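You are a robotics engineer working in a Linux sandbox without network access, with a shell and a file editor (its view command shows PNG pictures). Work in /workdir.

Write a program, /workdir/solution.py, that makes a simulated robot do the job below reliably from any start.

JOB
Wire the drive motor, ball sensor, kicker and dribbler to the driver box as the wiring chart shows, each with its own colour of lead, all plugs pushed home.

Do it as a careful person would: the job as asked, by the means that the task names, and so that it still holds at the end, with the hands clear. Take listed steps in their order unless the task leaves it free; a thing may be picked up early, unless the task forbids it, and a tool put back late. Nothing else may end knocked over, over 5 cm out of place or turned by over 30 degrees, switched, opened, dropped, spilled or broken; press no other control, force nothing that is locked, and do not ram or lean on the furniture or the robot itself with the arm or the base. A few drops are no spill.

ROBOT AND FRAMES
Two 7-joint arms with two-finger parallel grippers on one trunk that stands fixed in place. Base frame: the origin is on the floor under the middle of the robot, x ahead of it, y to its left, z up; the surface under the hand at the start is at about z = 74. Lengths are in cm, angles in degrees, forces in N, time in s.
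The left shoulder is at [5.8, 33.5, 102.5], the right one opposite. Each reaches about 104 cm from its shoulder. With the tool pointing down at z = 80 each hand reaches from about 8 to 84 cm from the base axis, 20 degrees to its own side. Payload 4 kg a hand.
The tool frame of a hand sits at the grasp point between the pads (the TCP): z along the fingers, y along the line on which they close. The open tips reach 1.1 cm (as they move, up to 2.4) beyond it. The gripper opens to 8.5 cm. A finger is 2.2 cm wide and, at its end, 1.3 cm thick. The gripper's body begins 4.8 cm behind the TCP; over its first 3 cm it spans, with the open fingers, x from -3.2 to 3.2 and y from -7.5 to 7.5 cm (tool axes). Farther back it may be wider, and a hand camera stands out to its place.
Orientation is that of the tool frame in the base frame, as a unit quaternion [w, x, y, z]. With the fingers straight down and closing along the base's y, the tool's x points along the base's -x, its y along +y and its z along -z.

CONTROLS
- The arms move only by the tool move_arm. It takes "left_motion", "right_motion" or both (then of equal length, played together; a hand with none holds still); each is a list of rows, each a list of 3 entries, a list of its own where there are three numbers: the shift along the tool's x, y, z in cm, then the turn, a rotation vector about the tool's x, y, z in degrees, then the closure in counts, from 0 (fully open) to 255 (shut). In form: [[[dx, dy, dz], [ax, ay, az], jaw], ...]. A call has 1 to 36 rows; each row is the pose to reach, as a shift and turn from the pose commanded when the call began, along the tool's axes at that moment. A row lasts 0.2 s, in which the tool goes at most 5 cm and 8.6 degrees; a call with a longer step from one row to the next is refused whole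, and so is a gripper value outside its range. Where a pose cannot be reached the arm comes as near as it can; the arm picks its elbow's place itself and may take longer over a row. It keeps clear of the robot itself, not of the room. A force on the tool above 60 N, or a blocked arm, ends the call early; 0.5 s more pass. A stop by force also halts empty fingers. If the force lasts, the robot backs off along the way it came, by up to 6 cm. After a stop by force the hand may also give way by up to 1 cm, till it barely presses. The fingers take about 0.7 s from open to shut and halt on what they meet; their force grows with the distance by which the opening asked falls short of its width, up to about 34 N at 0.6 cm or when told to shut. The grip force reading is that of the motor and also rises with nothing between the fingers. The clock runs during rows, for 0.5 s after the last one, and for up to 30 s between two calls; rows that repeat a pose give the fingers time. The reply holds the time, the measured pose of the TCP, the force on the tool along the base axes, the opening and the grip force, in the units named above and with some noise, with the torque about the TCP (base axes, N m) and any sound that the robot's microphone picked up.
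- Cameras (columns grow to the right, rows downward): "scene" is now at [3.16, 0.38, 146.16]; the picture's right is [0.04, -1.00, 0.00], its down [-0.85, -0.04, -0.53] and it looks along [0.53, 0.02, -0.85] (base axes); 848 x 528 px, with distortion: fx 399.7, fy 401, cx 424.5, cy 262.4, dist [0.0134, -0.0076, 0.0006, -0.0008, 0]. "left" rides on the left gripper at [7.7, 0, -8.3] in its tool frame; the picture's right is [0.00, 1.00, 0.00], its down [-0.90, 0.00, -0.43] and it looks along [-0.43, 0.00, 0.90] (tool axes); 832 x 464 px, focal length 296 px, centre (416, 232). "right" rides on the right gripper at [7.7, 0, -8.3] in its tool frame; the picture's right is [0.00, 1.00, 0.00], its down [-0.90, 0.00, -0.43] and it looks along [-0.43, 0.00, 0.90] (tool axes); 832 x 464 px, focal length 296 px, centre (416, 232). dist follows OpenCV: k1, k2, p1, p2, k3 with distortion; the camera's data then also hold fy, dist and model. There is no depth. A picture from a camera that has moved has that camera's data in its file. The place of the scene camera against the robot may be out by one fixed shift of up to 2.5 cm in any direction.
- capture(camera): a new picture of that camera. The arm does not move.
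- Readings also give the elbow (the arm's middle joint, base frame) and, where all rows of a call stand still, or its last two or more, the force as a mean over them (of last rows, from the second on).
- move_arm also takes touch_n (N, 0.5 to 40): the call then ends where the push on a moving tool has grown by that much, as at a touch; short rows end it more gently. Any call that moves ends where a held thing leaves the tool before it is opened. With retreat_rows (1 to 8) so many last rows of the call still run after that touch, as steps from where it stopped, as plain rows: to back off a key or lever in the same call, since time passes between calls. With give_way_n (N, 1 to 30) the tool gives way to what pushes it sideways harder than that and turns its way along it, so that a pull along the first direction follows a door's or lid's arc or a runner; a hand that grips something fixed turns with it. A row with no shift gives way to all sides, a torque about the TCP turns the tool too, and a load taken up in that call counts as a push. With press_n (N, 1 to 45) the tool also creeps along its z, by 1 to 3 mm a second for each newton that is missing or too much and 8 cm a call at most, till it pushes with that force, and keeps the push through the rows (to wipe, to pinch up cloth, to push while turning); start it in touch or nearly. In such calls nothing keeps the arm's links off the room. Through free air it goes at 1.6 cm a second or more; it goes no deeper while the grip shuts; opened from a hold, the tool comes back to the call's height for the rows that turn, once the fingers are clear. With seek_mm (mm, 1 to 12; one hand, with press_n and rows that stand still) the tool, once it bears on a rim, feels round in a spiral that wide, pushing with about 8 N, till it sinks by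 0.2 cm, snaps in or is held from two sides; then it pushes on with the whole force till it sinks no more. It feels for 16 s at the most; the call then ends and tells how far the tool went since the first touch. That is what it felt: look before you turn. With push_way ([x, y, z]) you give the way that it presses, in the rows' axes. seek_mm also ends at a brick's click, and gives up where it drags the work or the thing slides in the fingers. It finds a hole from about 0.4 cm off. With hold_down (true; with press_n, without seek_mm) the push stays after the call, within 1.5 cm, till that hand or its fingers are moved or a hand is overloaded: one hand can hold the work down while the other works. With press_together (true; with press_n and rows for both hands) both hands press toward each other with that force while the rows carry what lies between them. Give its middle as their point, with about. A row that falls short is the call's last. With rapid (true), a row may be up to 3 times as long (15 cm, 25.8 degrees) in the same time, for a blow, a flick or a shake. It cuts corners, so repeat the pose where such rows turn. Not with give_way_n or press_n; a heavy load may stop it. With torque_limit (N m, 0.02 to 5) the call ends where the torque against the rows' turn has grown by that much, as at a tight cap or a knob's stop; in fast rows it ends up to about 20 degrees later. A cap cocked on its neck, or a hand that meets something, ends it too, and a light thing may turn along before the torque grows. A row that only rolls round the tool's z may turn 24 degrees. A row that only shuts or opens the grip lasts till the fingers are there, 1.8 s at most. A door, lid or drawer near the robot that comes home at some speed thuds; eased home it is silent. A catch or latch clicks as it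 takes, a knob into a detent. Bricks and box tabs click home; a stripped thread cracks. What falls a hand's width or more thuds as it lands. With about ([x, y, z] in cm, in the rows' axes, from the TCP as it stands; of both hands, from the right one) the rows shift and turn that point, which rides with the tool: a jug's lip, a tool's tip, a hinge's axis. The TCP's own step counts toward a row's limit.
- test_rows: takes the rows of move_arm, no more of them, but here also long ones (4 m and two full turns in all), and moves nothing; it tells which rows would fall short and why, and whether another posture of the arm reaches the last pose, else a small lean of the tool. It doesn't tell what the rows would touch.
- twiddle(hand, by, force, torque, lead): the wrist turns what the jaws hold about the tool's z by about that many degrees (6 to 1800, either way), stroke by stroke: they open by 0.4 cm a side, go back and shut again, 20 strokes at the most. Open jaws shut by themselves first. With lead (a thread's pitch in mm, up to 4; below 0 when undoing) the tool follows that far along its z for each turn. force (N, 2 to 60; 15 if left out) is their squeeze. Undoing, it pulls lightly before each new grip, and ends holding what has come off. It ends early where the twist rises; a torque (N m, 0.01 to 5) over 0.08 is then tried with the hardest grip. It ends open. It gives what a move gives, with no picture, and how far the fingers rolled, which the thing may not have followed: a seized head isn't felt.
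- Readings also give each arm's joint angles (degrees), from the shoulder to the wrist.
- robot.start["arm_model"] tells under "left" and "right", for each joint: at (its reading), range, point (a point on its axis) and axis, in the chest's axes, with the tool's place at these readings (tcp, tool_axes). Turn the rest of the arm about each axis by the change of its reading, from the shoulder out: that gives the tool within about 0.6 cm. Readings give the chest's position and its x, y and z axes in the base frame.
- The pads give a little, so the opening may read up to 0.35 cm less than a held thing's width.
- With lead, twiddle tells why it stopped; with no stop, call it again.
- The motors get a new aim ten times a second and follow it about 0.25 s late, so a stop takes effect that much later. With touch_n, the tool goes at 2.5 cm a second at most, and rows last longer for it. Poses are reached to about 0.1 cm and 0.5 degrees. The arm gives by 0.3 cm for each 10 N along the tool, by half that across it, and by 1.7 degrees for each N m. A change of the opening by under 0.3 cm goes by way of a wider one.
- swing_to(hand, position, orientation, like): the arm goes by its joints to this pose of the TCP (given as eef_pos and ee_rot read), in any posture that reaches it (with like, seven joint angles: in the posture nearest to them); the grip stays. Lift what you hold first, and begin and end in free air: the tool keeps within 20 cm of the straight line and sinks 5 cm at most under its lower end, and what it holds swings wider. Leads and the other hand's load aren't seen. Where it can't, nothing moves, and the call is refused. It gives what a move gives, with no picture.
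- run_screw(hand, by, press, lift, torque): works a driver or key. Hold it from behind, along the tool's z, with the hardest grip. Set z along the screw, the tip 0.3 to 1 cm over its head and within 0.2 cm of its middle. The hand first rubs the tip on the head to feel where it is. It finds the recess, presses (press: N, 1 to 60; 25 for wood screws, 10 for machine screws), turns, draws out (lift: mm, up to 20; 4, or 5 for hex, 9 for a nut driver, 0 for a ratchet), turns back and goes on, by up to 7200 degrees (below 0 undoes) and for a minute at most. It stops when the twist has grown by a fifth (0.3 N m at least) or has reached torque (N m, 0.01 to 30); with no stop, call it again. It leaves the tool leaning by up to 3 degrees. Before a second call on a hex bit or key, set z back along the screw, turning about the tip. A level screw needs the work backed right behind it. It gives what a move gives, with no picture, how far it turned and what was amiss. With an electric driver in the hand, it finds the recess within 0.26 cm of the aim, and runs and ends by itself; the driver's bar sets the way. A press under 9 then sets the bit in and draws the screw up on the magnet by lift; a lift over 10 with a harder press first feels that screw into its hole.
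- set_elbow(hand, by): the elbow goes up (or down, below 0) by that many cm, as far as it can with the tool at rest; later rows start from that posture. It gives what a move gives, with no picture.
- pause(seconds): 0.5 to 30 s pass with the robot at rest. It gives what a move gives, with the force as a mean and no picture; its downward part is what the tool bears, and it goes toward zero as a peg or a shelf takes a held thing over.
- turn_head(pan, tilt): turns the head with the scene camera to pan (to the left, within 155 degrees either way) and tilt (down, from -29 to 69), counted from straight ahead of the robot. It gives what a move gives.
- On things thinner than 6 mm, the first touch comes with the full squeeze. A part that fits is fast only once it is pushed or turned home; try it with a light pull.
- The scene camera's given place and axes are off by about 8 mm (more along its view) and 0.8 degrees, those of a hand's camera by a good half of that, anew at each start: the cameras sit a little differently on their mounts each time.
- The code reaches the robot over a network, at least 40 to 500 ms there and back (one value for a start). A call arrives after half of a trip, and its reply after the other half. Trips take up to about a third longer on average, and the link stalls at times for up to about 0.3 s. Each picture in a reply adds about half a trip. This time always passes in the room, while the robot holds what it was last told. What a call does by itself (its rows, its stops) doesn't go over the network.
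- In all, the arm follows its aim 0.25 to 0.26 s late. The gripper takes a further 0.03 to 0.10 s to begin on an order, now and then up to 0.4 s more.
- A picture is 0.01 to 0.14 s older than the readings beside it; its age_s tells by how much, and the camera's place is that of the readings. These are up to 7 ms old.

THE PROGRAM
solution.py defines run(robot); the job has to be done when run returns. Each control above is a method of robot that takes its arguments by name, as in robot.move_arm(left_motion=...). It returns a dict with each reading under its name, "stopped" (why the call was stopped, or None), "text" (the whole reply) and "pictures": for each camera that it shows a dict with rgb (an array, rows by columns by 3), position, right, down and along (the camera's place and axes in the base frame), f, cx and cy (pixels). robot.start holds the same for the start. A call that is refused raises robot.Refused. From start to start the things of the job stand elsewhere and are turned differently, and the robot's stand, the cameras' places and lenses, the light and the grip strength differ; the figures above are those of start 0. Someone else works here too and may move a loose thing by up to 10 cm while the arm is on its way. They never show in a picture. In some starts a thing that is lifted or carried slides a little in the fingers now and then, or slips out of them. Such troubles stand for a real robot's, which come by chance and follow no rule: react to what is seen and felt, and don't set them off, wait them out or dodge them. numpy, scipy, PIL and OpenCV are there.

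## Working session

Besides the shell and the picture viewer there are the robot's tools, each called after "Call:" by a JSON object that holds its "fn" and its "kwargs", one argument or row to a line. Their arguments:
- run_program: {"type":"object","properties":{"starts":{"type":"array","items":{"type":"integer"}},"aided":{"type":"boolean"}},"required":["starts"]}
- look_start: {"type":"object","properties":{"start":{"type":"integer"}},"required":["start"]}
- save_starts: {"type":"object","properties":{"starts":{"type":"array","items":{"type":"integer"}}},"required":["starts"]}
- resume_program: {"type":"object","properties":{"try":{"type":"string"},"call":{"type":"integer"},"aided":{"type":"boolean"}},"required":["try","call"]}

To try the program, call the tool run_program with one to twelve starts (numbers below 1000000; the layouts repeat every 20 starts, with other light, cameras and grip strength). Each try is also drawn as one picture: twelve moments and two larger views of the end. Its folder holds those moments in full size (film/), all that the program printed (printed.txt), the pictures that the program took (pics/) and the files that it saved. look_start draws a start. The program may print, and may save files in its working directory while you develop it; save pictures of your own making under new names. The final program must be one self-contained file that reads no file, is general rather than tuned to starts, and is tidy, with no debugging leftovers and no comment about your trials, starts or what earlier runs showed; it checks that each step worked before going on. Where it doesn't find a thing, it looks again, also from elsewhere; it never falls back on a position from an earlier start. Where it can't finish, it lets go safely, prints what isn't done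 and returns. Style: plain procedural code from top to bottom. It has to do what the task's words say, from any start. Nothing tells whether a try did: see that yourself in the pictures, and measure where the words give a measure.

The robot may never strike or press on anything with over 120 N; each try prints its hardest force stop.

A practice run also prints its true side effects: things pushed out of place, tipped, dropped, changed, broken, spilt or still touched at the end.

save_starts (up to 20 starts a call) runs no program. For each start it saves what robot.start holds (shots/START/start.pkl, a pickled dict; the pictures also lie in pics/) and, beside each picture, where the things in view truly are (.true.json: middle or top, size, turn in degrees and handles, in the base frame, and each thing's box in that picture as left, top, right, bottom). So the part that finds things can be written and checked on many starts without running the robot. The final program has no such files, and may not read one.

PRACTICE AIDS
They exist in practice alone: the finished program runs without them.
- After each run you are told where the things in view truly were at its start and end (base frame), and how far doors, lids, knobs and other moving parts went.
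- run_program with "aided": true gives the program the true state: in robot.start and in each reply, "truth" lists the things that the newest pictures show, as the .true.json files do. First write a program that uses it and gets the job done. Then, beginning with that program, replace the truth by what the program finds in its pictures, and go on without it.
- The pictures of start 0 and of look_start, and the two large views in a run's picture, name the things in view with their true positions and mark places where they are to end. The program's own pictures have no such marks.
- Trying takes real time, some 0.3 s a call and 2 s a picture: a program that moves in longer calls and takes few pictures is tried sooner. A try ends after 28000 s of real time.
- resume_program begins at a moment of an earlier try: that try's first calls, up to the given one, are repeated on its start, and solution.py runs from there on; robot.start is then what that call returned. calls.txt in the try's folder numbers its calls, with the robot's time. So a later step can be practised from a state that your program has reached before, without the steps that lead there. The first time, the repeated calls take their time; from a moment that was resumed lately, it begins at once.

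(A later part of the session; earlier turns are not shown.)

```bash
cd /workdir; cat dev/p1_head.py dev/p3_plugs.py
```

```text
"""Wire the test rig's four devices to its driver box as the wiring chart shows.

Lengths are in cm, angles in degrees. Once the rig is found, places are given in its frame: the
origin lies on the table under the middle of the row of sockets, x points into the sockets, y to
the left and z up. A plug's frame sits in the middle of its body, with x towards its pin.
"""
from collections import Counter
from functools import lru_cache
from itertools import permutations, product
from types import SimpleNamespace

import cv2
import numpy as np
from scipy import ndimage
from scipy.optimize import least_squares
from scipy.spatial import ConvexHull, KDTree
from scipy.spatial.transform import Rotation

X, Y, Z = np.eye(3)

# The robot.
TABLE_Z = 74.0
SHOULDER = np.array([5.8, 33.5, 102.5])
UPPER_ARM, FOREARM, WRIST_TO_TCP = 42.1, 31.5, 31.0
JOINT_LIMITS = np.array([175, 126, 175, 145, 175, 117, 175])
ELBOW_OUT = 55.0                  # how far the elbow is kept swung outwards from the top
CAMERA_IN_TOOL = np.array([7.9, 0.0, -9.3])
TIP = 2.37                        # how far the nearly shut fingers reach beyond the TCP
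GIVE = 0.045                      # how far the hand gives for each newton
FINGER_ROW = 255                  # the fingers show only below this row of a hand's picture
FULL_GAP = 8.53
PARK = (40, 50, 110)
FLIPPING_PLACES = ((38, 32, 110), (34, 44, 110), (42, 24, 112), PARK)

# The rig, and the blocks (lowest x, least and greatest |y|, top) that the hand stays out of.
SOCKETS = np.array([[0.0, y, 4.25] for y in (30.0, 17.0, 5.4, 1.8, -1.8, -5.4, -17.0, -30.0)])
DEVICES, PORTS = (0, 1, 6, 7), (2, 3, 4, 5)
SOCKET_RADIUS = 0.75
RIG_BLOCKS = ((-0.7, 0, 35.8, 1.05), (0.0, 0, 34.5, 7.0), (1.4, 12, 34.5, 10.5),
              (2.2, 12, 34.5, 13.0), (4.4, 0, 12, 9.0), (8.0, 0, 45, 27.0))

# The leads: hue, least saturation and length of the pin for each colour.
HUE = {'red': 2.0, 'yellow': 46.0, 'blue': 221.0, 'green': 135.0}
LEAST_SATURATION = {'red': 0.33, 'yellow': 0.35, 'blue': 0.33, 'green': 0.25}
PIN = {'red': 1.0, 'yellow': 1.4, 'blue': 1.0, 'green': 1.0}
PLUG_HALF = np.array([1.4, 0.7, 0.7])
PLUG_WIDTH = 2 * PLUG_HALF[1]
PLUG_ROUNDING = 0.33
RELIEF_END = -2.4
CABLE_RADIUS = 0.19
CLEARLY_SEEN = 0.5                # the share of a plug's outline that has to show
LEAD_LENGTH = 46.5                # from the middle of one plug to that of the other

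# The handling.
EASY_REACH = (26.0, 66.0)         # from a shoulder to what its hand takes from the table
LOOP_MARGIN = 3.5                 # how far loose plugs are kept from where a lead will hang
HOVER = 9.0                       # how far over a grip the hand takes its last look
CABLE_GAP, RELEASE_GAP = 1.6, 2.4
CARRY_HEIGHT, DRAG_HEIGHT = 8.5, 2.0
TUG = 5.5                         # the most that a lead is pulled with; more could unplug it
HOME_WITHIN = 0.16
STANDOFF = 0.6                    # between pin and socket before the push
NOSE_UP = {'red': 0.0, 'yellow': 2.5, 'blue': 0.0, 'green': 0.0}    # a thin pin dips when pushed


class Unfinished(Exception):
    """The job cannot be carried on."""


# ---------------------------------------------------------------- geometry

def turned(order, angles):
    return Rotation.from_euler(order, angles, degrees=True).as_matrix()


def unit(vector):
    return vector / np.linalg.norm(vector)


def wrapped(angle):
    return (angle + 180.0) % 360.0 - 180.0


def heading(yaw):
    return np.array([np.cos(np.radians(yaw)), np.sin(np.radians(yaw)), 0.0])


def yaw_of(direction):
    return float(np.degrees(np.arctan2(direction[1], direction[0])))


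def tool_axes(angles):
    """Fingers down, the camera behind them as seen along yaw; lean tips the fingers forward."""
    yaw, lean, roll = angles
    return turned('ZXY', [yaw, roll, 180.0 - lean])


def tool_angles(axes):
    yaw, roll, pitch = Rotation.from_matrix(axes @ turned('Y', 180)).as_euler('ZXY', degrees=True)
    return np.array([yaw, -pitch, roll])


def ball(radius, count=60):
    height = np.linspace(-1, 1, count)
    angle = np.arange(count) * np.pi * (3 - np.sqrt(5))
    width = np.sqrt(1 - height ** 2)
    return radius * np.c_[height, width * np.cos(angle), width * np.sin(angle)]


def ring(x, radius, count=16):
    angle = np.arange(count) * 2 * np.pi / count
    return np.c_[np.full(count, x), radius * np.cos(angle), radius * np.sin(angle)]


@lru_cache
def plug_parts(colour):
    """Points on the convex parts of a plug: body, strain relief, start of the cable and pin."""
    corners = np.array(list(product((-1, 1), repeat=3))) * (PLUG_HALF - PLUG_ROUNDING)
    return ((corners[:, None] + ball(PLUG_ROUNDING, 120)).reshape(-1, 3),
            np.r_[ring(-PLUG_HALF[0], 0.42), ring(RELIEF_END, 0.28)],
            np.r_[ring(RELIEF_END, CABLE_RADIUS), ring(RELIEF_END - 1, CABLE_RADIUS)],
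            np.r_[ring(PLUG_HALF[0], 0.28), ring(PLUG_HALF[0] + PIN[colour], 0.2)])


def new_plug(colour, centre, axes):
    return SimpleNamespace(colour=colour, centre=centre, axes=axes, quality=0.0)


def seated_plug(colour, socket):
    return new_plug(colour, SOCKETS[socket] - PLUG_HALF[0] * X, np.eye(3))


def on_plug(plug, points):
    return plug.centre + points @ plug.axes.T


# ---------------------------------------------------------------- moving

def new_hand(name, side, start):
    return SimpleNamespace(name=name, side=side, jaw=0, yaw=0.0, parked=False,
                           flipped=start[f'{name}_joint angles'][5] < 0, origin=TABLE_Z * Z,
                           frame=np.eye(3), mount=np.zeros(6), camera_offset=np.zeros(3))


def to_rig(hand, point):
    return (np.asarray(point, float) - hand.origin) @ hand.frame


def to_base(hand, point):
    return hand.origin + hand.frame @ point


def reading(job, hand, name):
    return job.now[f'{hand.name}_{name}']


def tool_pose(job, hand):
    w, x, y, z = reading(job, hand, 'ee_rot')
    axes = Rotation.from_quat([x, y, z, w]).as_matrix()
    return to_rig(hand, reading(job, hand, 'eef_pos')), hand.frame.T @ axes


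def current_angles(job, hand):
    angles = tool_angles(tool_pose(job, hand)[1])
    angles[0] = hand.yaw + wrapped(angles[0] - hand.yaw)
    return angles


def felt(job, hand):
    return job.now.get(f'{hand.name}_mean force', reading(job, hand, 'force')) @ hand.frame


def send_rows(job, hand, rows, **options):
    """Play these rows; False if they were cut short, or if a feeling move ends under strain."""
    job.now = job.robot.move_arm(**{f'{hand.name}_motion': rows}, **options)
    strained = 'touch_n' in options and np.linalg.norm(felt(job, hand)) > TUG
    return not (job.now['stopped'] or strained)


def move(job, hand, stops, step=3.0, turn=7.0, settle=0, **options):
    """Go straight from stop to stop, each a place and its angles; False if cut short."""
    place, angles = tool_pose(job, hand)[0], current_angles(job, hand)
    path = []
    for goal, goal_angles in stops:
        shift, change = np.asarray(goal) - place, np.asarray(goal_angles) - angles
        count = int(np.ceil(max(np.linalg.norm(shift) / step, np.linalg.norm(change) / turn, 1)))
        path += [(place + shift * k / count, angles + change * k / count)
                 for k in range(1, count + 1)]
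        place, angles = path[-1]
    path += path[-1:] * settle
    while path:
        start, axes = tool_pose(job, hand)
        start_yaw, rows = current_angles(job, hand)[0], []
        while path and len(rows) < 36 and abs(path[0][1][0] - start_yaw) < 150:
            place, angles = path.pop(0)
            rotation = Rotation.from_matrix(axes.T @ tool_axes(angles)).as_rotvec(degrees=True)
            rows.append([((place - start) @ axes).tolist(), rotation.tolist(), hand.jaw])
        hand.yaw = (start_yaw + angles[0]) / 2
        if not send_rows(job, hand, rows, **options):
            return False
        if np.linalg.norm(tool_pose(job, hand)[0] - place) > 1.5:
            return False
    return True


def shift_by(job, hand, shift, **options):
    goal = tool_pose(job, hand)[0] + shift
    return move(job, hand, [(goal, current_angles(job, hand))], **options)


def line_up(job, hand, place, angles, **options):
    """Go to a pose and take out most of what is left of the error; False if cut short."""
    goal, goal_angles = place, angles
    for _ in range(3):
        if not move(job, hand, [(goal, goal_angles)], step=1.0, settle=1, **options):
            return False
        now, now_angles = tool_pose(job, hand)[0], current_angles(job, hand)
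        if np.linalg.norm(now - place) < 0.1 and np.abs(now_angles - angles).max() < 0.6:
            break
        goal, goal_angles = (now + place) / 2, (now_angles + angles) / 2
    return True


def jaw_for(gap):
    return int(round(255 * (1 - gap / FULL_GAP)))


def set_gap(job, hand, gap):
    hand.jaw = jaw_for(gap)
    send_rows(job, hand, [[[0, 0, 0], [0, 0, 0], hand.jaw]] * 3)
    return reading(job, hand, 'finger_gap')


def elbow_circle(hand, place, axes):
    """From the shoulder, mirrored to the left arm: the wrist, and the elbow by its swing."""
    wrist = to_base(hand, place - WRIST_TO_TCP * axes[:, 2]) * [1, hand.side, 1] - SHOULDER
    reach, line = np.linalg.norm(wrist), unit(wrist)
    along = min((reach ** 2 + UPPER_ARM ** 2 - FOREARM ** 2) / (2 * reach), UPPER_ARM - 0.01)
    top = unit(Z - line * line[2]) * np.sqrt(UPPER_ARM ** 2 - along ** 2)
    return wrist, along * line, np.array([top, np.cross(top, line)])


def posture(hand, place, angles, flipped):
    """The joint angles that give this pose with the elbow out and the wrist flipped or not."""
    wrist, middle, spokes = elbow_circle(hand, place, tool_axes(angles))
    elbow = middle + heading(ELBOW_OUT)[:2] @ spokes
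    upper, fore = unit(elbow), unit(wrist - elbow)
    hinge = unit(np.cross(upper, fore))
    mirror = np.diag([1, hand.side, 1])
    tool = mirror @ hand.frame @ tool_axes(angles) @ mirror @ turned('Z', 180)
    frames = [np.c_[np.cross(hinge, upper), hinge, upper],
              np.c_[np.cross(hinge, fore), hinge, fore].T @ tool]
    first, last = Rotation.from_matrix(frames).as_euler('ZYZ', degrees=True)
    if flipped:
        last = wrapped(last * [1, -1, 1] + [180, 0, 180])
    return np.r_[first * [-1, 1, 1], np.degrees(np.arccos(upper @ fore)), last]


def joint_room(hand, poses, flipped):
    """The least distance of any joint from its end along these poses."""
    joints = np.unwrap([posture(hand, *pose, flipped) for pose in poses], period=360, axis=0)
    return min((JOINT_LIMITS - np.abs(joints)).min(), joints[:, 3].min() - 27)


def ease_elbow(job, hand):
    _, middle, spokes = elbow_circle(hand, *tool_pose(job, hand))
    elbow = reading(job, hand, 'elbow') * np.array([1, hand.side, 1]) - SHOULDER - middle
    swing = yaw_of(spokes @ elbow)
    if swing > 3 and abs(swing - ELBOW_OUT) > 14:
        by = (heading(ELBOW_OUT)[:2] @ spokes - elbow)[2]
        try:
            job.now = job.robot.set_elbow(hand=hand.name, by=float(by))
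        except job.robot.Refused:
            print(f'the {hand.name} elbow stays where it is')


def travel(job, hand, place, angles, **options):
    """A long straight move, made in stages so that the elbow stays out."""
    start, start_angles = tool_pose(job, hand)[0], current_angles(job, hand)
    shift, change = np.asarray(place) - start, np.asarray(angles) - start_angles
    count = int(np.ceil(max(np.linalg.norm(shift) / 24, np.linalg.norm(change) / 100, 0.1)))
    for stage in np.arange(1, count + 1) / count:
        stop = start + stage * shift, start_angles + stage * change
        if not move(job, hand, [stop], **options):
            return False
        ease_elbow(job, hand)
    return True


def rise(job, hand, height):
    """Bring the hand straight up, and out from over the rig."""
    place, angles = tool_pose(job, hand)[0], current_angles(job, hand)
    if place[2] < height - 1:
        above = np.array([place[0], place[1], height])
        upright = (angles[0], 0, 0)
        move(job, hand, [(above, angles), ([min(above[0], -8), above[1], height], upright)])


def set_wrist(job, hand, flipped, places):
    """Swing the arm, out at its side, into the posture with the wrist flipped or not."""
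    for place in places:
        place = to_rig(hand, np.array(place) * [1, hand.side, 1])
        travel(job, hand, place, (0, 0, 0), step=4.0)
        for state in dict.fromkeys((hand.flipped, flipped)):
            try:
                job.now = job.robot.swing_to(
                    hand=hand.name, position=to_base(hand, place).tolist(),
                    orientation=[0.0, 0.0, 1.0, 0.0],
                    like=posture(hand, place, (0, 0, 0), state).tolist())
            except job.robot.Refused:
                continue
        hand.yaw, hand.flipped = 0.0, reading(job, hand, 'joint angles')[5] < 0
        if hand.flipped == flipped:
            return


def park(job, hand):
    if not hand.parked:
        rise(job, hand, 24)
        hand.jaw = 0
        set_wrist(job, hand, hand.flipped, [PARK])
        hand.parked = True


def take_over(job, hand, flipped=None):
    """Make this hand the working one, with the other out of the way."""
    for other in job.hands:
        if other is not hand:
            park(job, other)
    if flipped is not None and flipped != hand.flipped:
        rise(job, hand, 24)
        set_wrist(job, hand, flipped, FLIPPING_PLACES)
    hand.parked = False


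# ---------------------------------------------------------------- measuring a plug

def outside(hull, pixels):
    return (pixels @ hull.equations[:, :2].T + hull.equations[:, 2]).max(1)


def outline(view, plug):
    """Points of the plug, in its frame, that make up its coloured outline, with their normals."""
    parts = plug_parts(plug.colour)
    hulls = [ConvexHull(project(view, on_plug(plug, part))) for part in parts]
    points, normals = [], []
    for part, hull, count in zip(parts, hulls, (56, 24)):
        corners = np.r_[hull.vertices, hull.vertices[0]]
        sides = np.diff(hull.points[corners], axis=0)
        run = np.r_[0, np.cumsum(np.linalg.norm(sides, axis=1))]
        along = np.linspace(0, run[-1], count, endpoint=False)
        rim = np.array([np.interp(along, run, values) for values in part[corners].T]).T
        side = sides[np.searchsorted(run, along, 'right') - 1]
        pixels = project(view, on_plug(plug, rim))
        free = np.all([outside(other, pixels) > 1 for other in hulls if other is not hull], axis=0)
        points.append(rim[free])
        normals.append((side[:, ::-1] * [1, -1] / np.linalg.norm(side, axis=1)[:, None])[free])
    return np.vstack(points), np.vstack(normals)


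def find_edges(view, colour, pixels, normals, reach):
    """Where the colour ends along each normal, and whether it does so within reach."""
    steps = np.arange(-reach - 1.5, reach + 1.6, 0.5)
    inside = sample(view.masks[colour], pixels[:, None] + steps[:, None] * normals[:, None])
    best = (np.cumsum(inside - 0.5, axis=1) - 0.1 * np.abs(steps)).argmax(1)
    edges = pixels + steps[best, None] * normals
    steps_across = np.arange(-2.0, 2.6, 0.5)
    tint = sample(view.tints[colour], edges[:, None] + steps_across[:, None] * normals[:, None])
    inner, outer = tint[:, :2].mean(1), tint[:, -1]
    share = np.clip((tint - outer[:, None]) / np.maximum(inner - outer, 1)[:, None], 0, 1)
    edges += (0.5 * share.sum(1) - 1.95)[:, None] * normals
    covered = sample(view.leads & ~view.masks[colour], edges + 2.5 * normals) > 0.5
    return edges, (best > 1) & (best < len(steps) - 3) & ~covered & in_picture(view, edges, 3)


def fit_plug(views, guess, doubt, reaches):
    """Move a plug from a guess till its outline lies on its colour's edges in all views.

    doubt is how far the guess may be out, along and about the plug's axes; reaches are the
    lengths within which edges are sought, round by round.
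    """
    def placed(values):
        return new_plug(guess.colour, on_plug(guess, values[:3]),
                        guess.axes @ turned('XYZ', values[3:6]))

    def misses(values):
        plug = placed(values)
        return np.concatenate([((project(view, on_plug(plug, points)) - edges) * normals).sum(1)
                               for view, points, normals, edges in seen]) + values[6]

    def costs(values):
        return np.r_[weights * misses(values), values / np.r_[doubt, 0.4]]

    values = np.zeros(7)
    for reach in reaches:
        plug, seen, count = placed(values), [], 0
        for view in views:
            points, normals = outline(view, plug)
            scale = view.f / np.linalg.norm(plug.centre - view.place)
            pixels = project(view, on_plug(plug, points))
            edges, found = find_edges(view, plug.colour, pixels, normals, reach * scale)
            seen.append((view, points[found], normals[found], edges[found]))
            count += np.sum(found | (sample(~view.dark, pixels - 2 * normals) > 0.5))
        for _ in range(2):
            weights = 0.7 / np.hypot(1, misses(values) / max(0.3 * reach * scale, 0.7))
            values = least_squares(costs, values, method='lm', max_nfev=30).x
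    plug = placed(values)
    plug.quality = (np.abs(misses(values)) < max(0.07 * scale, 0.7)).sum() / max(count, 40)
    return plug


def seated(views, colour, socket):
    """The plug that stands in this socket, fully or not, or None."""
    plug = fit_plug(views, seated_plug(colour, socket), (0.6, 0.05, 0.03, 12, 1.5, 1.5),
                    (0.9, 0.4, 0.2, 0.12))
    off_line = np.linalg.norm((plug.centre - SOCKETS[socket])[1:])
    return plug if plug.quality > 0.4 and off_line < 0.25 and plug.centre[0] > -2.7 else None


def stands_out(plug):
    return -PLUG_HALF[0] - plug.centre[0]


# ---------------------------------------------------------------- mapping the leads

def mark_leads(view):
    """For each colour, the pixels along its middle and how deep every pixel lies inside it."""
    view.spines, view.depths = {}, {}
    for colour, mask in view.masks.items():
        blobs, _ = ndimage.label(mask, np.ones((3, 3)))
        mask = mask & (np.bincount(blobs.ravel()) > 10)[blobs]
        inner, outer = (cv2.distanceTransform(side.astype(np.uint8), cv2.DIST_L2, 0)
                        for side in (mask, ~mask))
        depth = ndimage.gaussian_filter(np.where(mask, inner, 1 - np.minimum(outer, 50)), 0.8)
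        bend = ndimage.laplace(depth)
        near = mask & (bend < -0.3)
        steps = -np.array(np.gradient(depth))[::-1, near].T / bend[near, None]
        view.spines[colour] = (np.argwhere(near)[:, ::-1] + steps)[np.abs(steps).max(1) < 0.6]
        view.depths[colour] = np.where(view.leads | view.dark, np.maximum(depth, 0.3), depth)
    return view


def depth_inside(view, colour, points):
    """How far inside this colour the points show; next to nothing where they are hidden."""
    distance = (points - view.place) @ view.axes[:, 2]
    return sample(view.depths[colour], project(view, points)) * distance / view.f


def balls_at(view, colour, pixels, heights):
    """Centre and radius of what shows at these pixels, were it at these heights."""
    rays = (np.c_[(pixels - view.middle) / view.f, np.ones(len(pixels))] @ view.axes.T)[:, None]
    centres = view.place + rays * (heights[..., None] - view.place[2]) / rays[..., 2:].clip(-9, -0.2)
    return np.dstack([centres, depth_inside(view, colour, centres)])


def lead_balls(views, colour, plugs):
    """For each view, balls strung along a lead, each at the height that suits the others best.

    What shows within the outline of these plugs is left out.
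    """
    heights = np.r_[CABLE_RADIUS, np.arange(0.3, 9.0, 0.08)]
    strings = []
    for view in views:
        pixels = view.spines[colour]
        for plug, part in product(plugs, plug_parts(colour)[:2]):
            pixels = pixels[outside(ConvexHull(project(view, on_plug(plug, part))), pixels) > 1]
        balls = balls_at(view, colour, pixels, heights)
        misses = sum(np.clip(balls[..., 3] + 0.1 - depth_inside(other, colour, balls[..., :3]), 0, 0.8)
                     for other in views if other is not view)
        balls = balls[np.arange(len(balls)), (misses + 0.012 * heights).argmin(1)]
        strings.append(balls[balls[:, 0] < 0.3])
    return strings


def within(plug, points, half):
    return np.all(np.abs((points[..., :3] - plug.centre) @ plug.axes) < half, axis=-1)


def likeliest_plug(views, colour, centres, known):
    """The plug, at one of these centres and pointing any way, that the views bear out best."""
    solid = [(x, y, 0) for x in (-1, -0.5, 0, 0.5, 1) for y in (-0.35, 0.35)]
    solid += [(x, 0, 0) for x in (-1.7, -2.0, -2.3, -2.6, -3.0)]
    around = [(x, side * y, 0) for side in (-1, 1) for x, y in
              ((-2.1, 0.8), (-1, 1.1), (0, 1.1), (1, 1.1), (1.8, 0.4), (2.1, 0.05))]
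    turns = turned('Z', np.arange(0, 360, 15)[:, None])
    points = centres[:, None, None] + np.array(solid + around) @ turns.transpose(0, 2, 1)
    filled = np.clip([depth_inside(view, colour, points) / 0.15 for view in views], -1, 1)
    for plug in known:
        filled[:, within(plug, points, (2.2, 0.8, 2.0))] = -1
    scores = (filled[..., :len(solid)].mean((0, 3)) - 0.6 * filled[..., len(solid):].min(0).mean(2))
    place, turn = np.unravel_index(scores.argmax(), scores.shape)
    return fit_plug(views, new_plug(colour, centres[place], turns[turn]), (0.5, 0.5, 0.4, 10, 10, 12),
                    (0.6, 0.35, 0.2, 0.15))


def loose_plugs(views, colour, known):
    """The plugs of a lead, sought where it is thick, other than those known already."""
    balls = np.vstack(lead_balls(views, colour, known))
    steps = 0.5 * np.array(list(product((-1, 0, 1), (-1, 0, 1), [0])))
    centres = (balls[balls[:, 3] > 0.45, None, :3] + steps).reshape(-1, 3)
    centres[:, 2] = np.maximum(centres[:, 2], PLUG_HALF[2])
    centres = np.unique(np.round(centres / 0.35), axis=0) * 0.35
    plugs = list(known)
    while len(plugs) < 2:
        for plug in plugs:
            centres = centres[~within(plug, centres, (2.5, 1.1, 1.3))]
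        if not len(centres):
            break
        plugs.append(likeliest_plug(views, colour, centres, plugs))
    return plugs[len(known):]


def plug_balls(plug):
    corner = PLUG_HALF - PLUG_ROUNDING
    centres = list(product(np.linspace(-corner[0], corner[0], 6), *np.outer(corner[1:], (-1, 1))))
    centres += [(x, 0, 0) for x in (-2.0, -1.6, 1.6, PLUG_HALF[0] + PIN[plug.colour] - 0.3)]
    return np.c_[on_plug(plug, np.array(centres)), np.full(len(centres), PLUG_ROUNDING)]


def cable_balls(views, colour, plugs):
    """Balls along a cable. One that no second view bears out takes the height of one nearby."""
    strings = lead_balls(views, colour, [plug for plug in plugs if plug.quality > CLEARLY_SEEN])
    trees = [KDTree(string[:, :3]) for string in strings]
    agreed = [sum(tree.query(string[:, :3])[0] < 0.3 for tree in trees) > 1 for string in strings]
    balls = [np.vstack([string[sure] for string, sure in zip(strings, agreed)])]
    for view, string, sure in zip(views, strings, agreed):
        pixels = project(view, string[~sure, :3])
        nearest = KDTree(project(view, balls[0][:, :3])).query(pixels, distance_upper_bound=15)[1]
        heights = np.r_[balls[0][:, 2], CABLE_RADIUS][nearest, None]
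        balls.append(balls_at(view, colour, pixels, heights)[:, 0])
    balls = np.vstack(balls)
    balls[balls[:, 3] < 0.4, 3] = CABLE_RADIUS
    balls[balls[:, 2] < 0.45, 2] = CABLE_RADIUS
    return balls[balls[:, 0] < 0.3]


def map_table(views, wiring):
    """The plug in each socket, the loose plugs and the cables, as these views show them."""
    scene = SimpleNamespace(views=views, seats={}, loose=[], cables={})
    for colour, sockets in wiring.items():
        seats = {socket: plug for socket in sockets if (plug := seated(views, colour, socket))}
        loose = loose_plugs(views, colour, seats.values())
        scene.seats.update(seats)
        scene.loose += loose
        scene.cables[colour] = cable_balls(views, colour, [*seats.values(), *loose])
    return scene


def cable_path(plug, balls):
    """Points along the cable, a good centimetre apart, from a plug onwards."""
    path, way = [on_plug(plug, RELIEF_END * X)], -plug.axes[:, 0]
    while len(balls) and len(path) < 36:
        offsets = balls[:, :3] - path[-1]
        distance = np.linalg.norm(offsets, axis=1) + 1e-9
        cost = distance + 5 * (1 - offsets @ way / distance) + 9 * (distance < 1)
        if cost.min() > 3.6:
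            break
        close = np.linalg.norm(offsets - offsets[cost.argmin()], axis=1) < 0.5
        way = unit(offsets[close].mean(0))
        path.append(balls[close, :3].mean(0))


def all_plugs(scene):
    return [*scene.seats.values(), *scene.loose]


def obstacles(scene, but_plug=None, but_cable=None):
    """The balls of all leads, but for one plug and for the cable of a colour along some points."""
    balls = [plug_balls(plug) for plug in all_plugs(scene)
             if plug is not but_plug and plug.quality > CLEARLY_SEEN]
    for colour, cable in scene.cables.items():
        if but_cable and colour == but_cable[0] and len(cable):
            cable = cable[distance_to_path(cable[:, :3], but_cable[1]) > 0.6]
        balls.append(cable)
    return np.vstack(balls)


def other_leads(scene, colour):
    """The balls of all leads but that of this colour."""
    return np.vstack([cable for other, cable in scene.cables.items() if other != colour]
                     + [plug_balls(plug) for plug in all_plugs(scene) if plug.colour != colour])


def lies_on(views, upper, lower):
    """Whether one lead lies across another, so that it cuts that one's picture in pieces."""
    votes = 0
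    for view in views:
        pieces, _ = ndimage.label(view.masks[lower], np.ones((3, 3)))
        lead = view.masks[lower] & (np.bincount(pieces.ravel()) > 10)[pieces]
        bridges = (cv2.dilate(view.masks[upper].astype(np.uint8), None)
                   & cv2.dilate(lead.astype(np.uint8), None, iterations=7))
        joined, _ = ndimage.label(lead | bridges, np.ones((3, 3)))
        votes += len(np.unique(joined[lead])) < len(np.unique(pieces[lead]))
    return votes > len(views) / 2


def runs_under(scene, plug):
    """Whether another lead hangs over this plug or over the first stretch of its cable."""
    path = np.r_[[plug.centre], cable_path(plug, scene.cables[plug.colour])[:14]]
    path = np.linspace(path[:-1], path[1:], 5).reshape(-1, 3)
    balls = other_leads(scene, plug.colour)
    distance, nearest = KDTree(path[:, :2]).query(balls[:, :2])
    return np.sum((distance < 0.5) & (balls[:, 2] > path[nearest, 2] + 1.0)) > 4


def distance_to_path(points, path):
    fine = np.linspace(path[:-1], path[1:], 5).reshape(-1, 3) if len(path) > 1 else path
    return KDTree(fine * [1, 1, 0.6]).query(points * [1, 1, 0.6])[0]
```

```bash
cd /workdir; cat dev/p4_handle.py
```

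```text
# ---------------------------------------------------------------- choosing a grip

def hand_shape(gap):
    """Fingers and body, each by its half sizes along x and y at heights over the finger tips."""
    pad = gap / 2
    return (np.array([[0, 1.1, pad + 1.3], [3.6, 1.1, pad + 1.3], [4.3, 1.35, pad + 2.7],
                      [5.1, 1.35, pad + 3.3], [9.3, 1.35, 6.6], [10.3, 1.35, 6.4]]),
            np.array([[4.5, 1.95, pad + 1.6], [7.1, 1.95, 2.6], [7.2, 3.2, 3.8], [10.2, 3.2, 3.8],
                      [10.3, 3.8, 4.3], [26, 4.5, 4.5]]))


@lru_cache
def hand_points(gap):
    edges = np.vstack([np.linspace(part[:-1], part[1:], 6).reshape(-1, 3)
                       for part in hand_shape(gap)])
    quarter = np.c_[edges[:, 1:], TIP - edges[:, 0]]
    return np.vstack([quarter * [x, y, 1] for x, y in product((-1, 1), (-1, 0, 1))]
                     + [CAMERA_IN_TOOL + ball(3.2)])


def rig_clearance(place, axes, gap):
    x, y, z = (place + hand_points(gap) @ axes.T).T
    return min(np.max([front - x, least - np.abs(y), np.abs(y) - most, z - top], axis=0).min()
               for front, least, most, top in RIG_BLOCKS)


def lead_clearance(balls, place, axes, gap):
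    """How far the fingers stay from these balls as they come down along the tool and shut."""
    x, y, z = ((balls[:, :3] - place) @ axes).T
    heights, half_x, half_y = hand_shape(gap)[0].T
    apart = np.max([np.abs(x) - np.interp(TIP - z, heights, half_x),
                    np.abs(y) - np.interp(TIP - z, heights, half_y), z - TIP], axis=0)
    return (apart - balls[:, 3]).min(initial=9.0)


def new_grip(balls, place, angles, gap, cost):
    """A pose for the open fingers with its cost, or None if the rig or a lead is in the way."""
    axes = tool_axes(angles)
    room = lead_clearance(balls, place, axes, gap)
    if room < 0.02 or min(rig_clearance(place - back * axes[:, 2], axes, gap)
                          for back in (0, HOVER / 2, HOVER)) < 0.15:
        return None
    return SimpleNamespace(place=place, angles=angles, gap=gap, room=room,
                           cost=cost + 4 * max(0.4 - room, 0))


def fits_at_socket(hold):
    place, angles = pose_for(hold, SOCKETS[0] - PLUG_HALF[0] * X)
    return angles[1] < 35 and rig_clearance(place, tool_axes(angles), RELEASE_GAP) > 0.1


def plug_grips(scene, plug):
    """The free ways to take a plug by its sides."""
    tail = on_plug(plug, np.outer((-1.5, -3.2), X))
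    balls = obstacles(scene, plug, (plug.colour, tail))
    balls = balls[np.linalg.norm(balls[:, :2] - plug.centre[:2], axis=1) < 9]
    pitch = np.degrees(np.arcsin(plug.axes[2, 0]))
    grips = []
    for lean, ahead, depth, gap in product((10, 4, 20), (0.2, 0.6, 1.0, -0.2), (1.9, 2.25),
                                           (3.0, 2.4, 2.0)):
        angles = np.array([yaw_of(plug.axes[:, 0]), lean + pitch, 0])
        axes = tool_axes(angles)
        place = plug.centre - axes @ [-ahead, 0, depth]
        lack = max(0.12 - (place + hand_points(gap) @ axes.T)[:, 2].min(), 0)
        cost = (0.03 * abs(lean - 10) + 0.8 * abs(ahead - 0.2) + 1.5 * (depth - 1.9)
                + 0.4 * (3.0 - gap))
        grip = new_grip(balls, place - lack * axes[:, 2], angles, gap, cost)
        if grip and fits_at_socket(hold_of(plug, grip.place, axes)):
            grips.append(changed(grip, end_angles=np.array([0, lean, 0])))
    return grips


def cable_grips(scene, plug):
    """The free ways to take a plug's cable, each with the length of lead up to the plug."""
    path = cable_path(plug, scene.cables[plug.colour])
    lengths = np.cumsum(np.r_[-RELIEF_END, np.linalg.norm(np.diff(path, axis=0), axis=1)])
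    grips = []
    for index in range(1, len(path) - 1):
        if lengths[index] > 27:
            break
        point, yaw = path[index], yaw_of(path[index - 1] - path[index + 1])
        balls = obstacles(scene, None, (plug.colour, path[max(index - 2, 0):index + 3]))
        for turn, lean in product((0, 180), (0, 12, -12)):
            angles = np.array([wrapped(yaw + turn), lean, 0])
            tips = np.r_[point[:2], max(point[2] - 0.9, 0) + 1.1 * np.sin(np.radians(abs(lean)))]
            grip = new_grip(balls, tips - TIP * tool_axes(angles)[:, 2], angles, CABLE_GAP,
                            0.03 * abs(lean) + 0.3 * point[2] + 0.5 * max(-28 - point[0], 0))
            if grip and point[0] > -31:
                grips.append(changed(grip, point=point, length=lengths[index], end_angles=None))
    return grips


def reachable(hand, flipped, grip):
    """The grip, turned the way round in which the arm can also go on to its end, or None."""
    yaw = grip.angles[0]
    for start_yaw in (yaw, yaw - 360 * np.sign(yaw))[:1 + (abs(yaw) > 150)]:
        start = np.r_[start_yaw, grip.angles[1:]]
        end = start if grip.end_angles is None else grip.end_angles
        poses = [(grip.place + HOVER * Z, share * start) for share in (0, 0.5, 1)]
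        poses += zip(np.linspace(grip.place, grip.end, 5), np.linspace(start, end, 5))
        if joint_room(hand, [*poses, (grip.end + 7 * Z, end)], flipped) > 5:
            return changed(grip, angles=start)
    return None


def changed(thing, **changes):
    return SimpleNamespace(**{**vars(thing), **changes})


def best_grip(hand, flipped, grips):
    """The least troublesome of these grips that the arm can take and carry to its end, or None."""
    hopeless = set()
    for grip in sorted(grips, key=lambda grip: grip.cost):
        if (*grip.angles, *grip.end) not in hopeless:
            found = reachable(hand, flipped, grip)
            if found:
                return found
            hopeless.add((*grip.angles, *grip.end))
    return None


def bound_for(grips, socket):
    return [changed(grip, end=SOCKETS[socket] + [-1.6, 0, 2]) for grip in grips]


# ---------------------------------------------------------------- choosing where to drag a lead

def inside_loops(job, colours, places, margin):
    """How far these places lie within the V that each of these leads makes once plugged in."""
    depths = [np.zeros(len(places))]
    for colour in colours:
        left, right = SOCKETS[job.wiring[colour], 1]
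        along = places[:, 0] + np.sqrt(LEAD_LENGTH ** 2 - (left - right) ** 2) / 2
        aside = np.abs(places[:, 1] - (left + right) / 2)
        depths.append(margin + np.min([along, (left - right) / 2 - aside,
                                       0.7 * (2.5 + along - aside)], axis=0))
    return np.max(depths, axis=0)


def out_of_reach(hand, places):
    """By how much these places are too near or too far for a hand to work there with ease."""
    distance = np.linalg.norm((places - to_rig(hand, SHOULDER * [1, hand.side, 1]))[..., :2], axis=-1)
    return np.abs(distance - np.clip(distance, *EASY_REACH))


def out_of_the_way(job, sockets, places):
    """By how much no one hand can bring a plug from these places to each of these sockets."""
    return np.mean([np.min([out_of_reach(hand, places) + out_of_reach(hand, SOCKETS[socket] - 15 * X)
                            for hand in job.hands], axis=0) for socket in sockets], axis=0)


def hemmed_in(plug):
    """Whether a plug lies so near to the rig that the hand has no room there."""
    axes = tool_axes((yaw_of(plug.axes[:, 0]), 10, 0))
    return rig_clearance(plug.centre - 2.25 * axes[:, 2], axes, 2.0) < 0.3


def crowding(balls, places, wanted):
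    distance = KDTree(balls[::4, :2]).query(places[..., :2], distance_upper_bound=wanted)[0]
    return np.maximum(wanted - distance, 0)


def trailed(end, length, tracks):
    """Where a lead's end comes to lie as a point this far along it is drawn along each track."""
    ends = end * [1, 1, 0]
    for fingers in tracks:
        trail = ends - fingers
        ends = fingers + trail * np.minimum(
            length / np.linalg.norm(trail, axis=1, keepdims=True), 1)
    return ends


def plan_drag(job, scene, plug, grip, earlier):
    """For each hand, the pull on a cable that best lays its plugs in the open, and its cost.

    The plugs are to lie clear of the rig, of the other leads and of where the earlier ones hang.
    """
    balls = other_leads(scene, plug.colour)
    start, goals = grip.point * [1, 1, 0], plane_points(-17 * X, X, Y, 10, 52, 2.0).reshape(-1, 3)
    goals = goals[np.linalg.norm(goals - start, axis=1) < 28]
    tracks = np.linspace(start, goals, 16)
    ends = trailed(plug.centre, grip.length, tracks)
    costs = (0.05 * np.linalg.norm(goals - start, axis=1) + 0.3 * crowding(balls, goals, 5.0)
             + 0.8 * crowding(balls[balls[:, 2] > DRAG_HEIGHT - 0.5], tracks, 2.0).max(0)
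             + 0.3 * crowding(balls, tracks, 3.0).mean(0)
             + 0.4 * np.maximum((goals - ends)[:, 0] / np.linalg.norm(goals - ends, axis=1), 0)
             + 9 * (np.linalg.norm((ends - plug.centre)[:, :2], axis=1) < 3))
    resting, rest = [ends], LEAD_LENGTH - grip.length
    for mate in scene.seats.values():
        if mate.colour == plug.colour:
            costs += 2 * np.maximum(np.linalg.norm(goals - mate.centre, axis=1) + 7 - rest, 0)
    for mate in loose_mates(scene, plug):
        resting.append(trailed(mate.centre, rest, tracks))
        costs += 0.3 * np.maximum(4 - np.linalg.norm(resting[1] - ends, axis=1), 0)
    for places in resting:
        costs += (0.3 * crowding(balls, places, 5.0)
                  + 0.5 * crowding(balls, np.linspace(places, goals, 12), 5.0).mean(0)
                  + 0.6 * np.maximum(places[:, 0] + 7.5, 0) + 0.4 * np.maximum(-27 - places[:, 0], 0)
                  + 0.2 * inside_loops(job, earlier, places, 2 * LOOP_MARGIN)
                  + 0.5 * inside_loops(job, earlier, places, LOOP_MARGIN + 1)
                  + 0.3 * out_of_the_way(job, free_sockets(job, scene, plug.colour), places))
    pulls = []
    for hand in job.hands:
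        total = costs + 2 * out_of_reach(hand, goals)
        pulls.append((goals[total.argmin()] - start, total.min(), [places[total.argmin()] for places in resting]))
    return pulls


def free_sockets(job, scene, colour):
    return [socket for socket in job.wiring[colour] if socket not in scene.seats]


def loose_mates(scene, plug):
    return [other for other in scene.loose if other.colour == plug.colour and other is not plug]


# ---------------------------------------------------------------- taking and carrying a lead

def hover_over(job, hand, grip):
    """Bring the open fingers over a grip, keeping out from over the rig; gives a view or None."""
    place = grip.place - HOVER * tool_axes(grip.angles)[:, 2]
    hand.jaw = jaw_for(grip.gap)
    rise(job, hand, 16)
    if (travel(job, hand, [min(place[0], -10), place[1], 18], grip.angles)
            and move(job, hand, [(place, grip.angles)], step=2.0, settle=1)):
        return mark_leads(look(job, hand))
    return None


def come_down(job, hand, grip, allowance):
    """Lower the open fingers along the tool onto a grip; False if they stop short of it."""
    hand.jaw = jaw_for(grip.gap)
    along = tool_axes(grip.angles)[:, 2]
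    if (move(job, hand, [(grip.place - (HOVER - 1) * along, grip.angles)])
            and line_up(job, hand, grip.place - 2.2 * along, grip.angles, touch_n=4)):
        move(job, hand, [(grip.place, grip.angles)], step=0.25, settle=1, touch_n=3)
    note('down', tool_pose(job, hand)[0] - grip.place, reading(job, hand, 'force'))
    return tool_pose(job, hand)[0][2] < grip.place[2] + allowance


def shut_on(job, hand, width):
    """Shut in two stages, the second only if nothing wider than expected is in the fingers."""
    first = set_gap(job, hand, width + 0.15)
    note('first', first, reading(job, hand, 'finger_force'), reading(job, hand, 'force'))
    if first > width + 0.27 or np.linalg.norm(reading(job, hand, 'force')) > 7:
        return False
    set_gap(job, hand, 0)
    note('gap', reading(job, hand, 'finger_gap'), reading(job, hand, 'force'))
    return holds(job, hand, width)


def holds(job, hand, width):
    return -0.31 < reading(job, hand, 'finger_gap') - width < 0.2


def let_go(job, hand, gap):
    set_gap(job, hand, gap)
    shift_by(job, hand, 7 * Z, step=1.5, settle=1)


def hold_of(plug, tcp, axes):
    """How a plug lies in the tool frame once the fingers have shut on it."""
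    along = plug.axes[:, 0] @ axes
    lean = np.degrees(np.arctan2(along[2], -along[0]))
    return new_plug(plug.colour, (plug.centre - tcp) @ axes * [1, 0, 1], tool_axes((0, lean, 0)).T)


def held_plug(job, hand, hold):
    tcp, axes = tool_pose(job, hand)
    return new_plug(hold.colour, tcp + axes @ hold.centre, axes @ hold.axes)


def pose_for(hold, centre, nose_up=0.0):
    """The tool's pose that puts the held plug here, pointing at the sockets but for nose_up."""
    along, to_pin = hold.axes[:, 0], PLUG_HALF[0] + PIN[hold.colour] / 2
    angles = np.array([0, np.degrees(np.arctan2(along[2], -along[0])) + nose_up, 0])
    return centre + to_pin * X - tool_axes(angles) @ on_plug(hold, to_pin * X), angles


def look_closer(job, step):
    """Hover over a step's grip and map the table anew; gives the scene and the plug, or None."""
    view = hover_over(job, step.hand, step.grip)
    if view is None:
        return None, None
    scene = map_table([view, *step.scene.views], job.wiring)
    alike = [plug for plug in all_plugs(scene)
             if plug.colour == step.plug.colour and within(step.plug, plug.centre, 1.0)]
    return scene, next(iter(alike), None)


def take_plug(job, step):
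    """Look at the step's plug closely and grip it; gives how it lies in the tool frame, or None."""
    hand = step.hand
    scene, plug = look_closer(job, step)
    if plug is None:
        return None
    seen = fit_plug(scene.views[:1], plug, (0.4, 0.4, 0.04, 3, 2, 5), (0.5, 0.25, 0.12))
    note('close', desc(plug), desc(seen))
    if seen.quality < CLEARLY_SEEN or plug.axes[:, 0] @ step.plug.axes[:, 0] < 0.9:
        return None
    plug.centre, plug.axes = seen.centre, seen.axes
    grip = best_grip(hand, hand.flipped, bound_for(plug_grips(scene, plug), step.socket))
    note('grip', grip)
    if grip is None or abs(grip.angles[0] - current_angles(job, hand)[0]) > 40:
        return None
    if come_down(job, hand, grip, 0.35) and shut_on(job, hand, PLUG_WIDTH):
        return hold_of(plug, *tool_pose(job, hand))
    let_go(job, hand, grip.gap)
    return None


def before_socket(colour, socket):
    return seated_plug(colour, socket).centre - (PIN[colour] + STANDOFF) * X


def carry(job, hand, place, angles):
    """Bring what is held to this pose, going low over the table; False if its lead is caught."""
    start, start_angles = tool_pose(job, hand)[0], current_angles(job, hand)
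    stops = [(np.r_[start[:2], min(start[2] + 1.5, CARRY_HEIGHT)], start_angles),
             ([min(start[0], -8), start[1], CARRY_HEIGHT], start_angles)]
    above = np.r_[place[:2], CARRY_HEIGHT]
    return (move(job, hand, stops, touch_n=TUG)
            and travel(job, hand, np.minimum(above, [-8, 99, 99]), angles, touch_n=TUG)
            and move(job, hand, [(above, angles), (place, angles)], touch_n=TUG))


def slacken(job, hand):
    """Yield sideways to a taut lead till it no longer pulls."""
    for _ in range(6):
        pull = felt(job, hand)
        if np.linalg.norm(pull) < 2.5:
            break
        shift = unit(pull) * [1, 1, 0]
        shift[0] = min(shift[0], max(-6 - tool_pose(job, hand)[0][0], 0))
        shift_by(job, hand, shift, settle=2)


def set_down(job, hand, height):
    """Lower what is held till it touches, or the hand is down to this height, and let it go."""
    if reading(job, hand, 'finger_gap') > 0.07:
        slacken(job, hand)
        shift_by(job, hand, min(height - tool_pose(job, hand)[0][2], 0) * Z, step=0.4, touch_n=3)
        slacken(job, hand)
    let_go(job, hand, max(CABLE_GAP, reading(job, hand, 'finger_gap') + 1.2))


def put_back(job, hand, grip):
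    """Lay the held plug down where it was taken."""
    if reading(job, hand, 'finger_gap') > 0.07:
        slacken(job, hand)
        carry(job, hand, np.array([min(grip.place[0], -8), grip.place[1], 6]), grip.angles)
    set_down(job, hand, grip.place[2] + 0.2)


def drag(job, step):
    """Pull a lead over the table by its cable; True if it was pulled all the way."""
    hand = step.hand
    scene, plug = look_closer(job, step)
    if scene is None:
        return False
    grip = best_grip(hand, hand.flipped, [
        changed(grip, end=step.grip.end,
                cost=grip.cost + 0.3 * np.linalg.norm(grip.point - step.grip.point))
        for grip in cable_grips(scene, plug or step.plug)
        if np.linalg.norm(grip.point - step.grip.point) < 2.5
        and abs(wrapped(grip.angles[0] - step.grip.angles[0])) < 40
        and depth_inside(scene.views[0], step.plug.colour, grip.point[None])[0] > 0.05])
    if grip is None or abs(grip.angles[0] - step.grip.angles[0]) > 40:
        return False
    note('cable grip', grip.place, grip.angles, grip.room, grip.length)
    if not (come_down(job, hand, grip, 0.2) and shut_on(job, hand, 2 * CABLE_RADIUS)):
        let_go(job, hand, CABLE_GAP)
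        return False
    stops = [(place + DRAG_HEIGHT * Z, grip.angles) for place in (grip.place, grip.end)]
    pulled = move(job, hand, stops, touch_n=TUG) and holds(job, hand, 2 * CABLE_RADIUS)
    note('dragged', pulled, tool_pose(job, hand)[0], reading(job, hand, 'finger_gap'), reading(job, hand, 'force'))
    set_down(job, hand, TIP + 0.6)
    return pulled


# ---------------------------------------------------------------- pushing a plug home

def see_hold(job, hand, hold):
    """How the plug lies in the tool frame by a new picture, or None if it does not show well."""
    view, guess = look(job, hand), held_plug(job, hand, hold)
    plug = fit_plug([view], guess, (0.3, 0.03, 0.3, 0.5, 8, 0.5), (0.8, 0.4, 0.2, 0.1))
    seen = hold_of(plug, *tool_pose(job, hand))
    note('hold', seen.centre, pose_for(seen, np.zeros(3))[1][1], round(plug.quality, 2), 'was', hold.centre, pose_for(hold, np.zeros(3))[1][1])
    return seen if plug.quality > CLEARLY_SEEN else None


def short_of_home(job, hand, hold):
    return stands_out(held_plug(job, hand, hold))


def snapped(job):
    return 'snap' in job.now['text']


def feel_in(job, hand, force):
    """Let the held plug's pin feel its way into the socket and push it; True if it snaps home."""
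    way = X @ tool_pose(job, hand)[1]
    send_rows(job, hand, [[[0, 0, 0], [0, 0, 0], hand.jaw]] * 3, press_n=force, seek_mm=5,
              push_way=way.tolist())
    return snapped(job)


def press_home(job, hand, hold):
    """Push on a plug whose pin is in, keeping it straight and free of side forces.

    True if it snaps in, or bears firmly on the socket's face.
    """
    straight = tool_axes(pose_for(hold, SOCKETS[0])[1])
    shift, firm = np.zeros(3), 0
    for _ in range(14):
        axes = tool_pose(job, hand)[1]
        turn = Rotation.from_matrix(axes.T @ straight).as_rotvec(degrees=True)
        send_rows(job, hand, [[(shift @ axes).tolist(), turn.tolist(), hand.jaw]] * 3,
                  about=on_plug(hold, 1.6 * X).tolist())
        force = felt(job, hand)
        note('   press', short_of_home(job, hand, hold), force)
        firm += force[0] < -20 and short_of_home(job, hand, hold) < HOME_WITHIN
        if snapped(job) or firm == 4:
            return True
        shift = 0.25 * (force[0] > -20) * X + 0.8 * GIVE * force * [0, 1, 1]
    return False


def relieve(job, hand):
    """Give way till the hand no longer presses on what it holds."""
    for _ in range(3):
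        force = felt(job, hand) @ tool_pose(job, hand)[1]
        if np.linalg.norm(force) > 3:
            send_rows(job, hand, [[(GIVE * force).tolist(), [0, 0, 0], hand.jaw]] * 2)


def insert(job, hand, hold, socket):
    """Line the held plug up with its socket and push it home; True if it goes in."""
    standoff = before_socket(hold.colour, socket)
    for force in (18, 20, 24):
        hold = see_hold(job, hand, hold) if holds(job, hand, PLUG_WIDTH) else None
        if hold is None or not fits_at_socket(hold):
            break
        line_up(job, hand, *pose_for(hold, standoff, NOSE_UP[hold.colour]), touch_n=TUG)
        shift_by(job, hand, (STANDOFF - 0.1) * X, step=0.1, touch_n=3)
        is_in = feel_in(job, hand, force)
        note('pushed', short_of_home(job, hand, hold), reading(job, hand, 'force'), job.now['stopped'][30:90] if job.now['stopped'] else None)
        if is_in or (short_of_home(job, hand, hold) < PIN[hold.colour] - 0.3
                     and press_home(job, hand, hold)):
            return True
        relieve(job, hand)
        shift_by(job, hand, (standoff[0] - held_plug(job, hand, hold).centre[0]) * X, step=0.3)
    return False


def release_in_socket(job, step):
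    """Let the plug go without disturbing it; True if it then shows home."""
    relieve(job, step.hand)
    let_go(job, step.hand, RELEASE_GAP)
    plug = seated([look(job, step.hand)], step.plug.colour, step.socket)
    note('seat', step.socket, plug and desc(plug))
    return plug is not None and stands_out(plug) < HOME_WITHIN


def plug_in(job, step):
    """Take a loose plug, bring it to its socket and push it home; True if it shows home."""
    hand = step.hand
    hold = take_plug(job, step)
    if hold is None:
        return False
    if (carry(job, hand, *pose_for(hold, before_socket(hold.colour, step.socket)))
            and insert(job, hand, hold, step.socket)):
        return release_in_socket(job, step)
    put_back(job, hand, step.grip)
    return False


def push_again(job, step):
    """Take a plug that stands in its socket and push it fully home; True if it shows home."""
    hold = take_plug(job, step)
    if hold is None:
        return False
    if press_home(job, step.hand, hold):
        job.pushed_again.add(step.socket)
    return release_in_socket(job, step)
```

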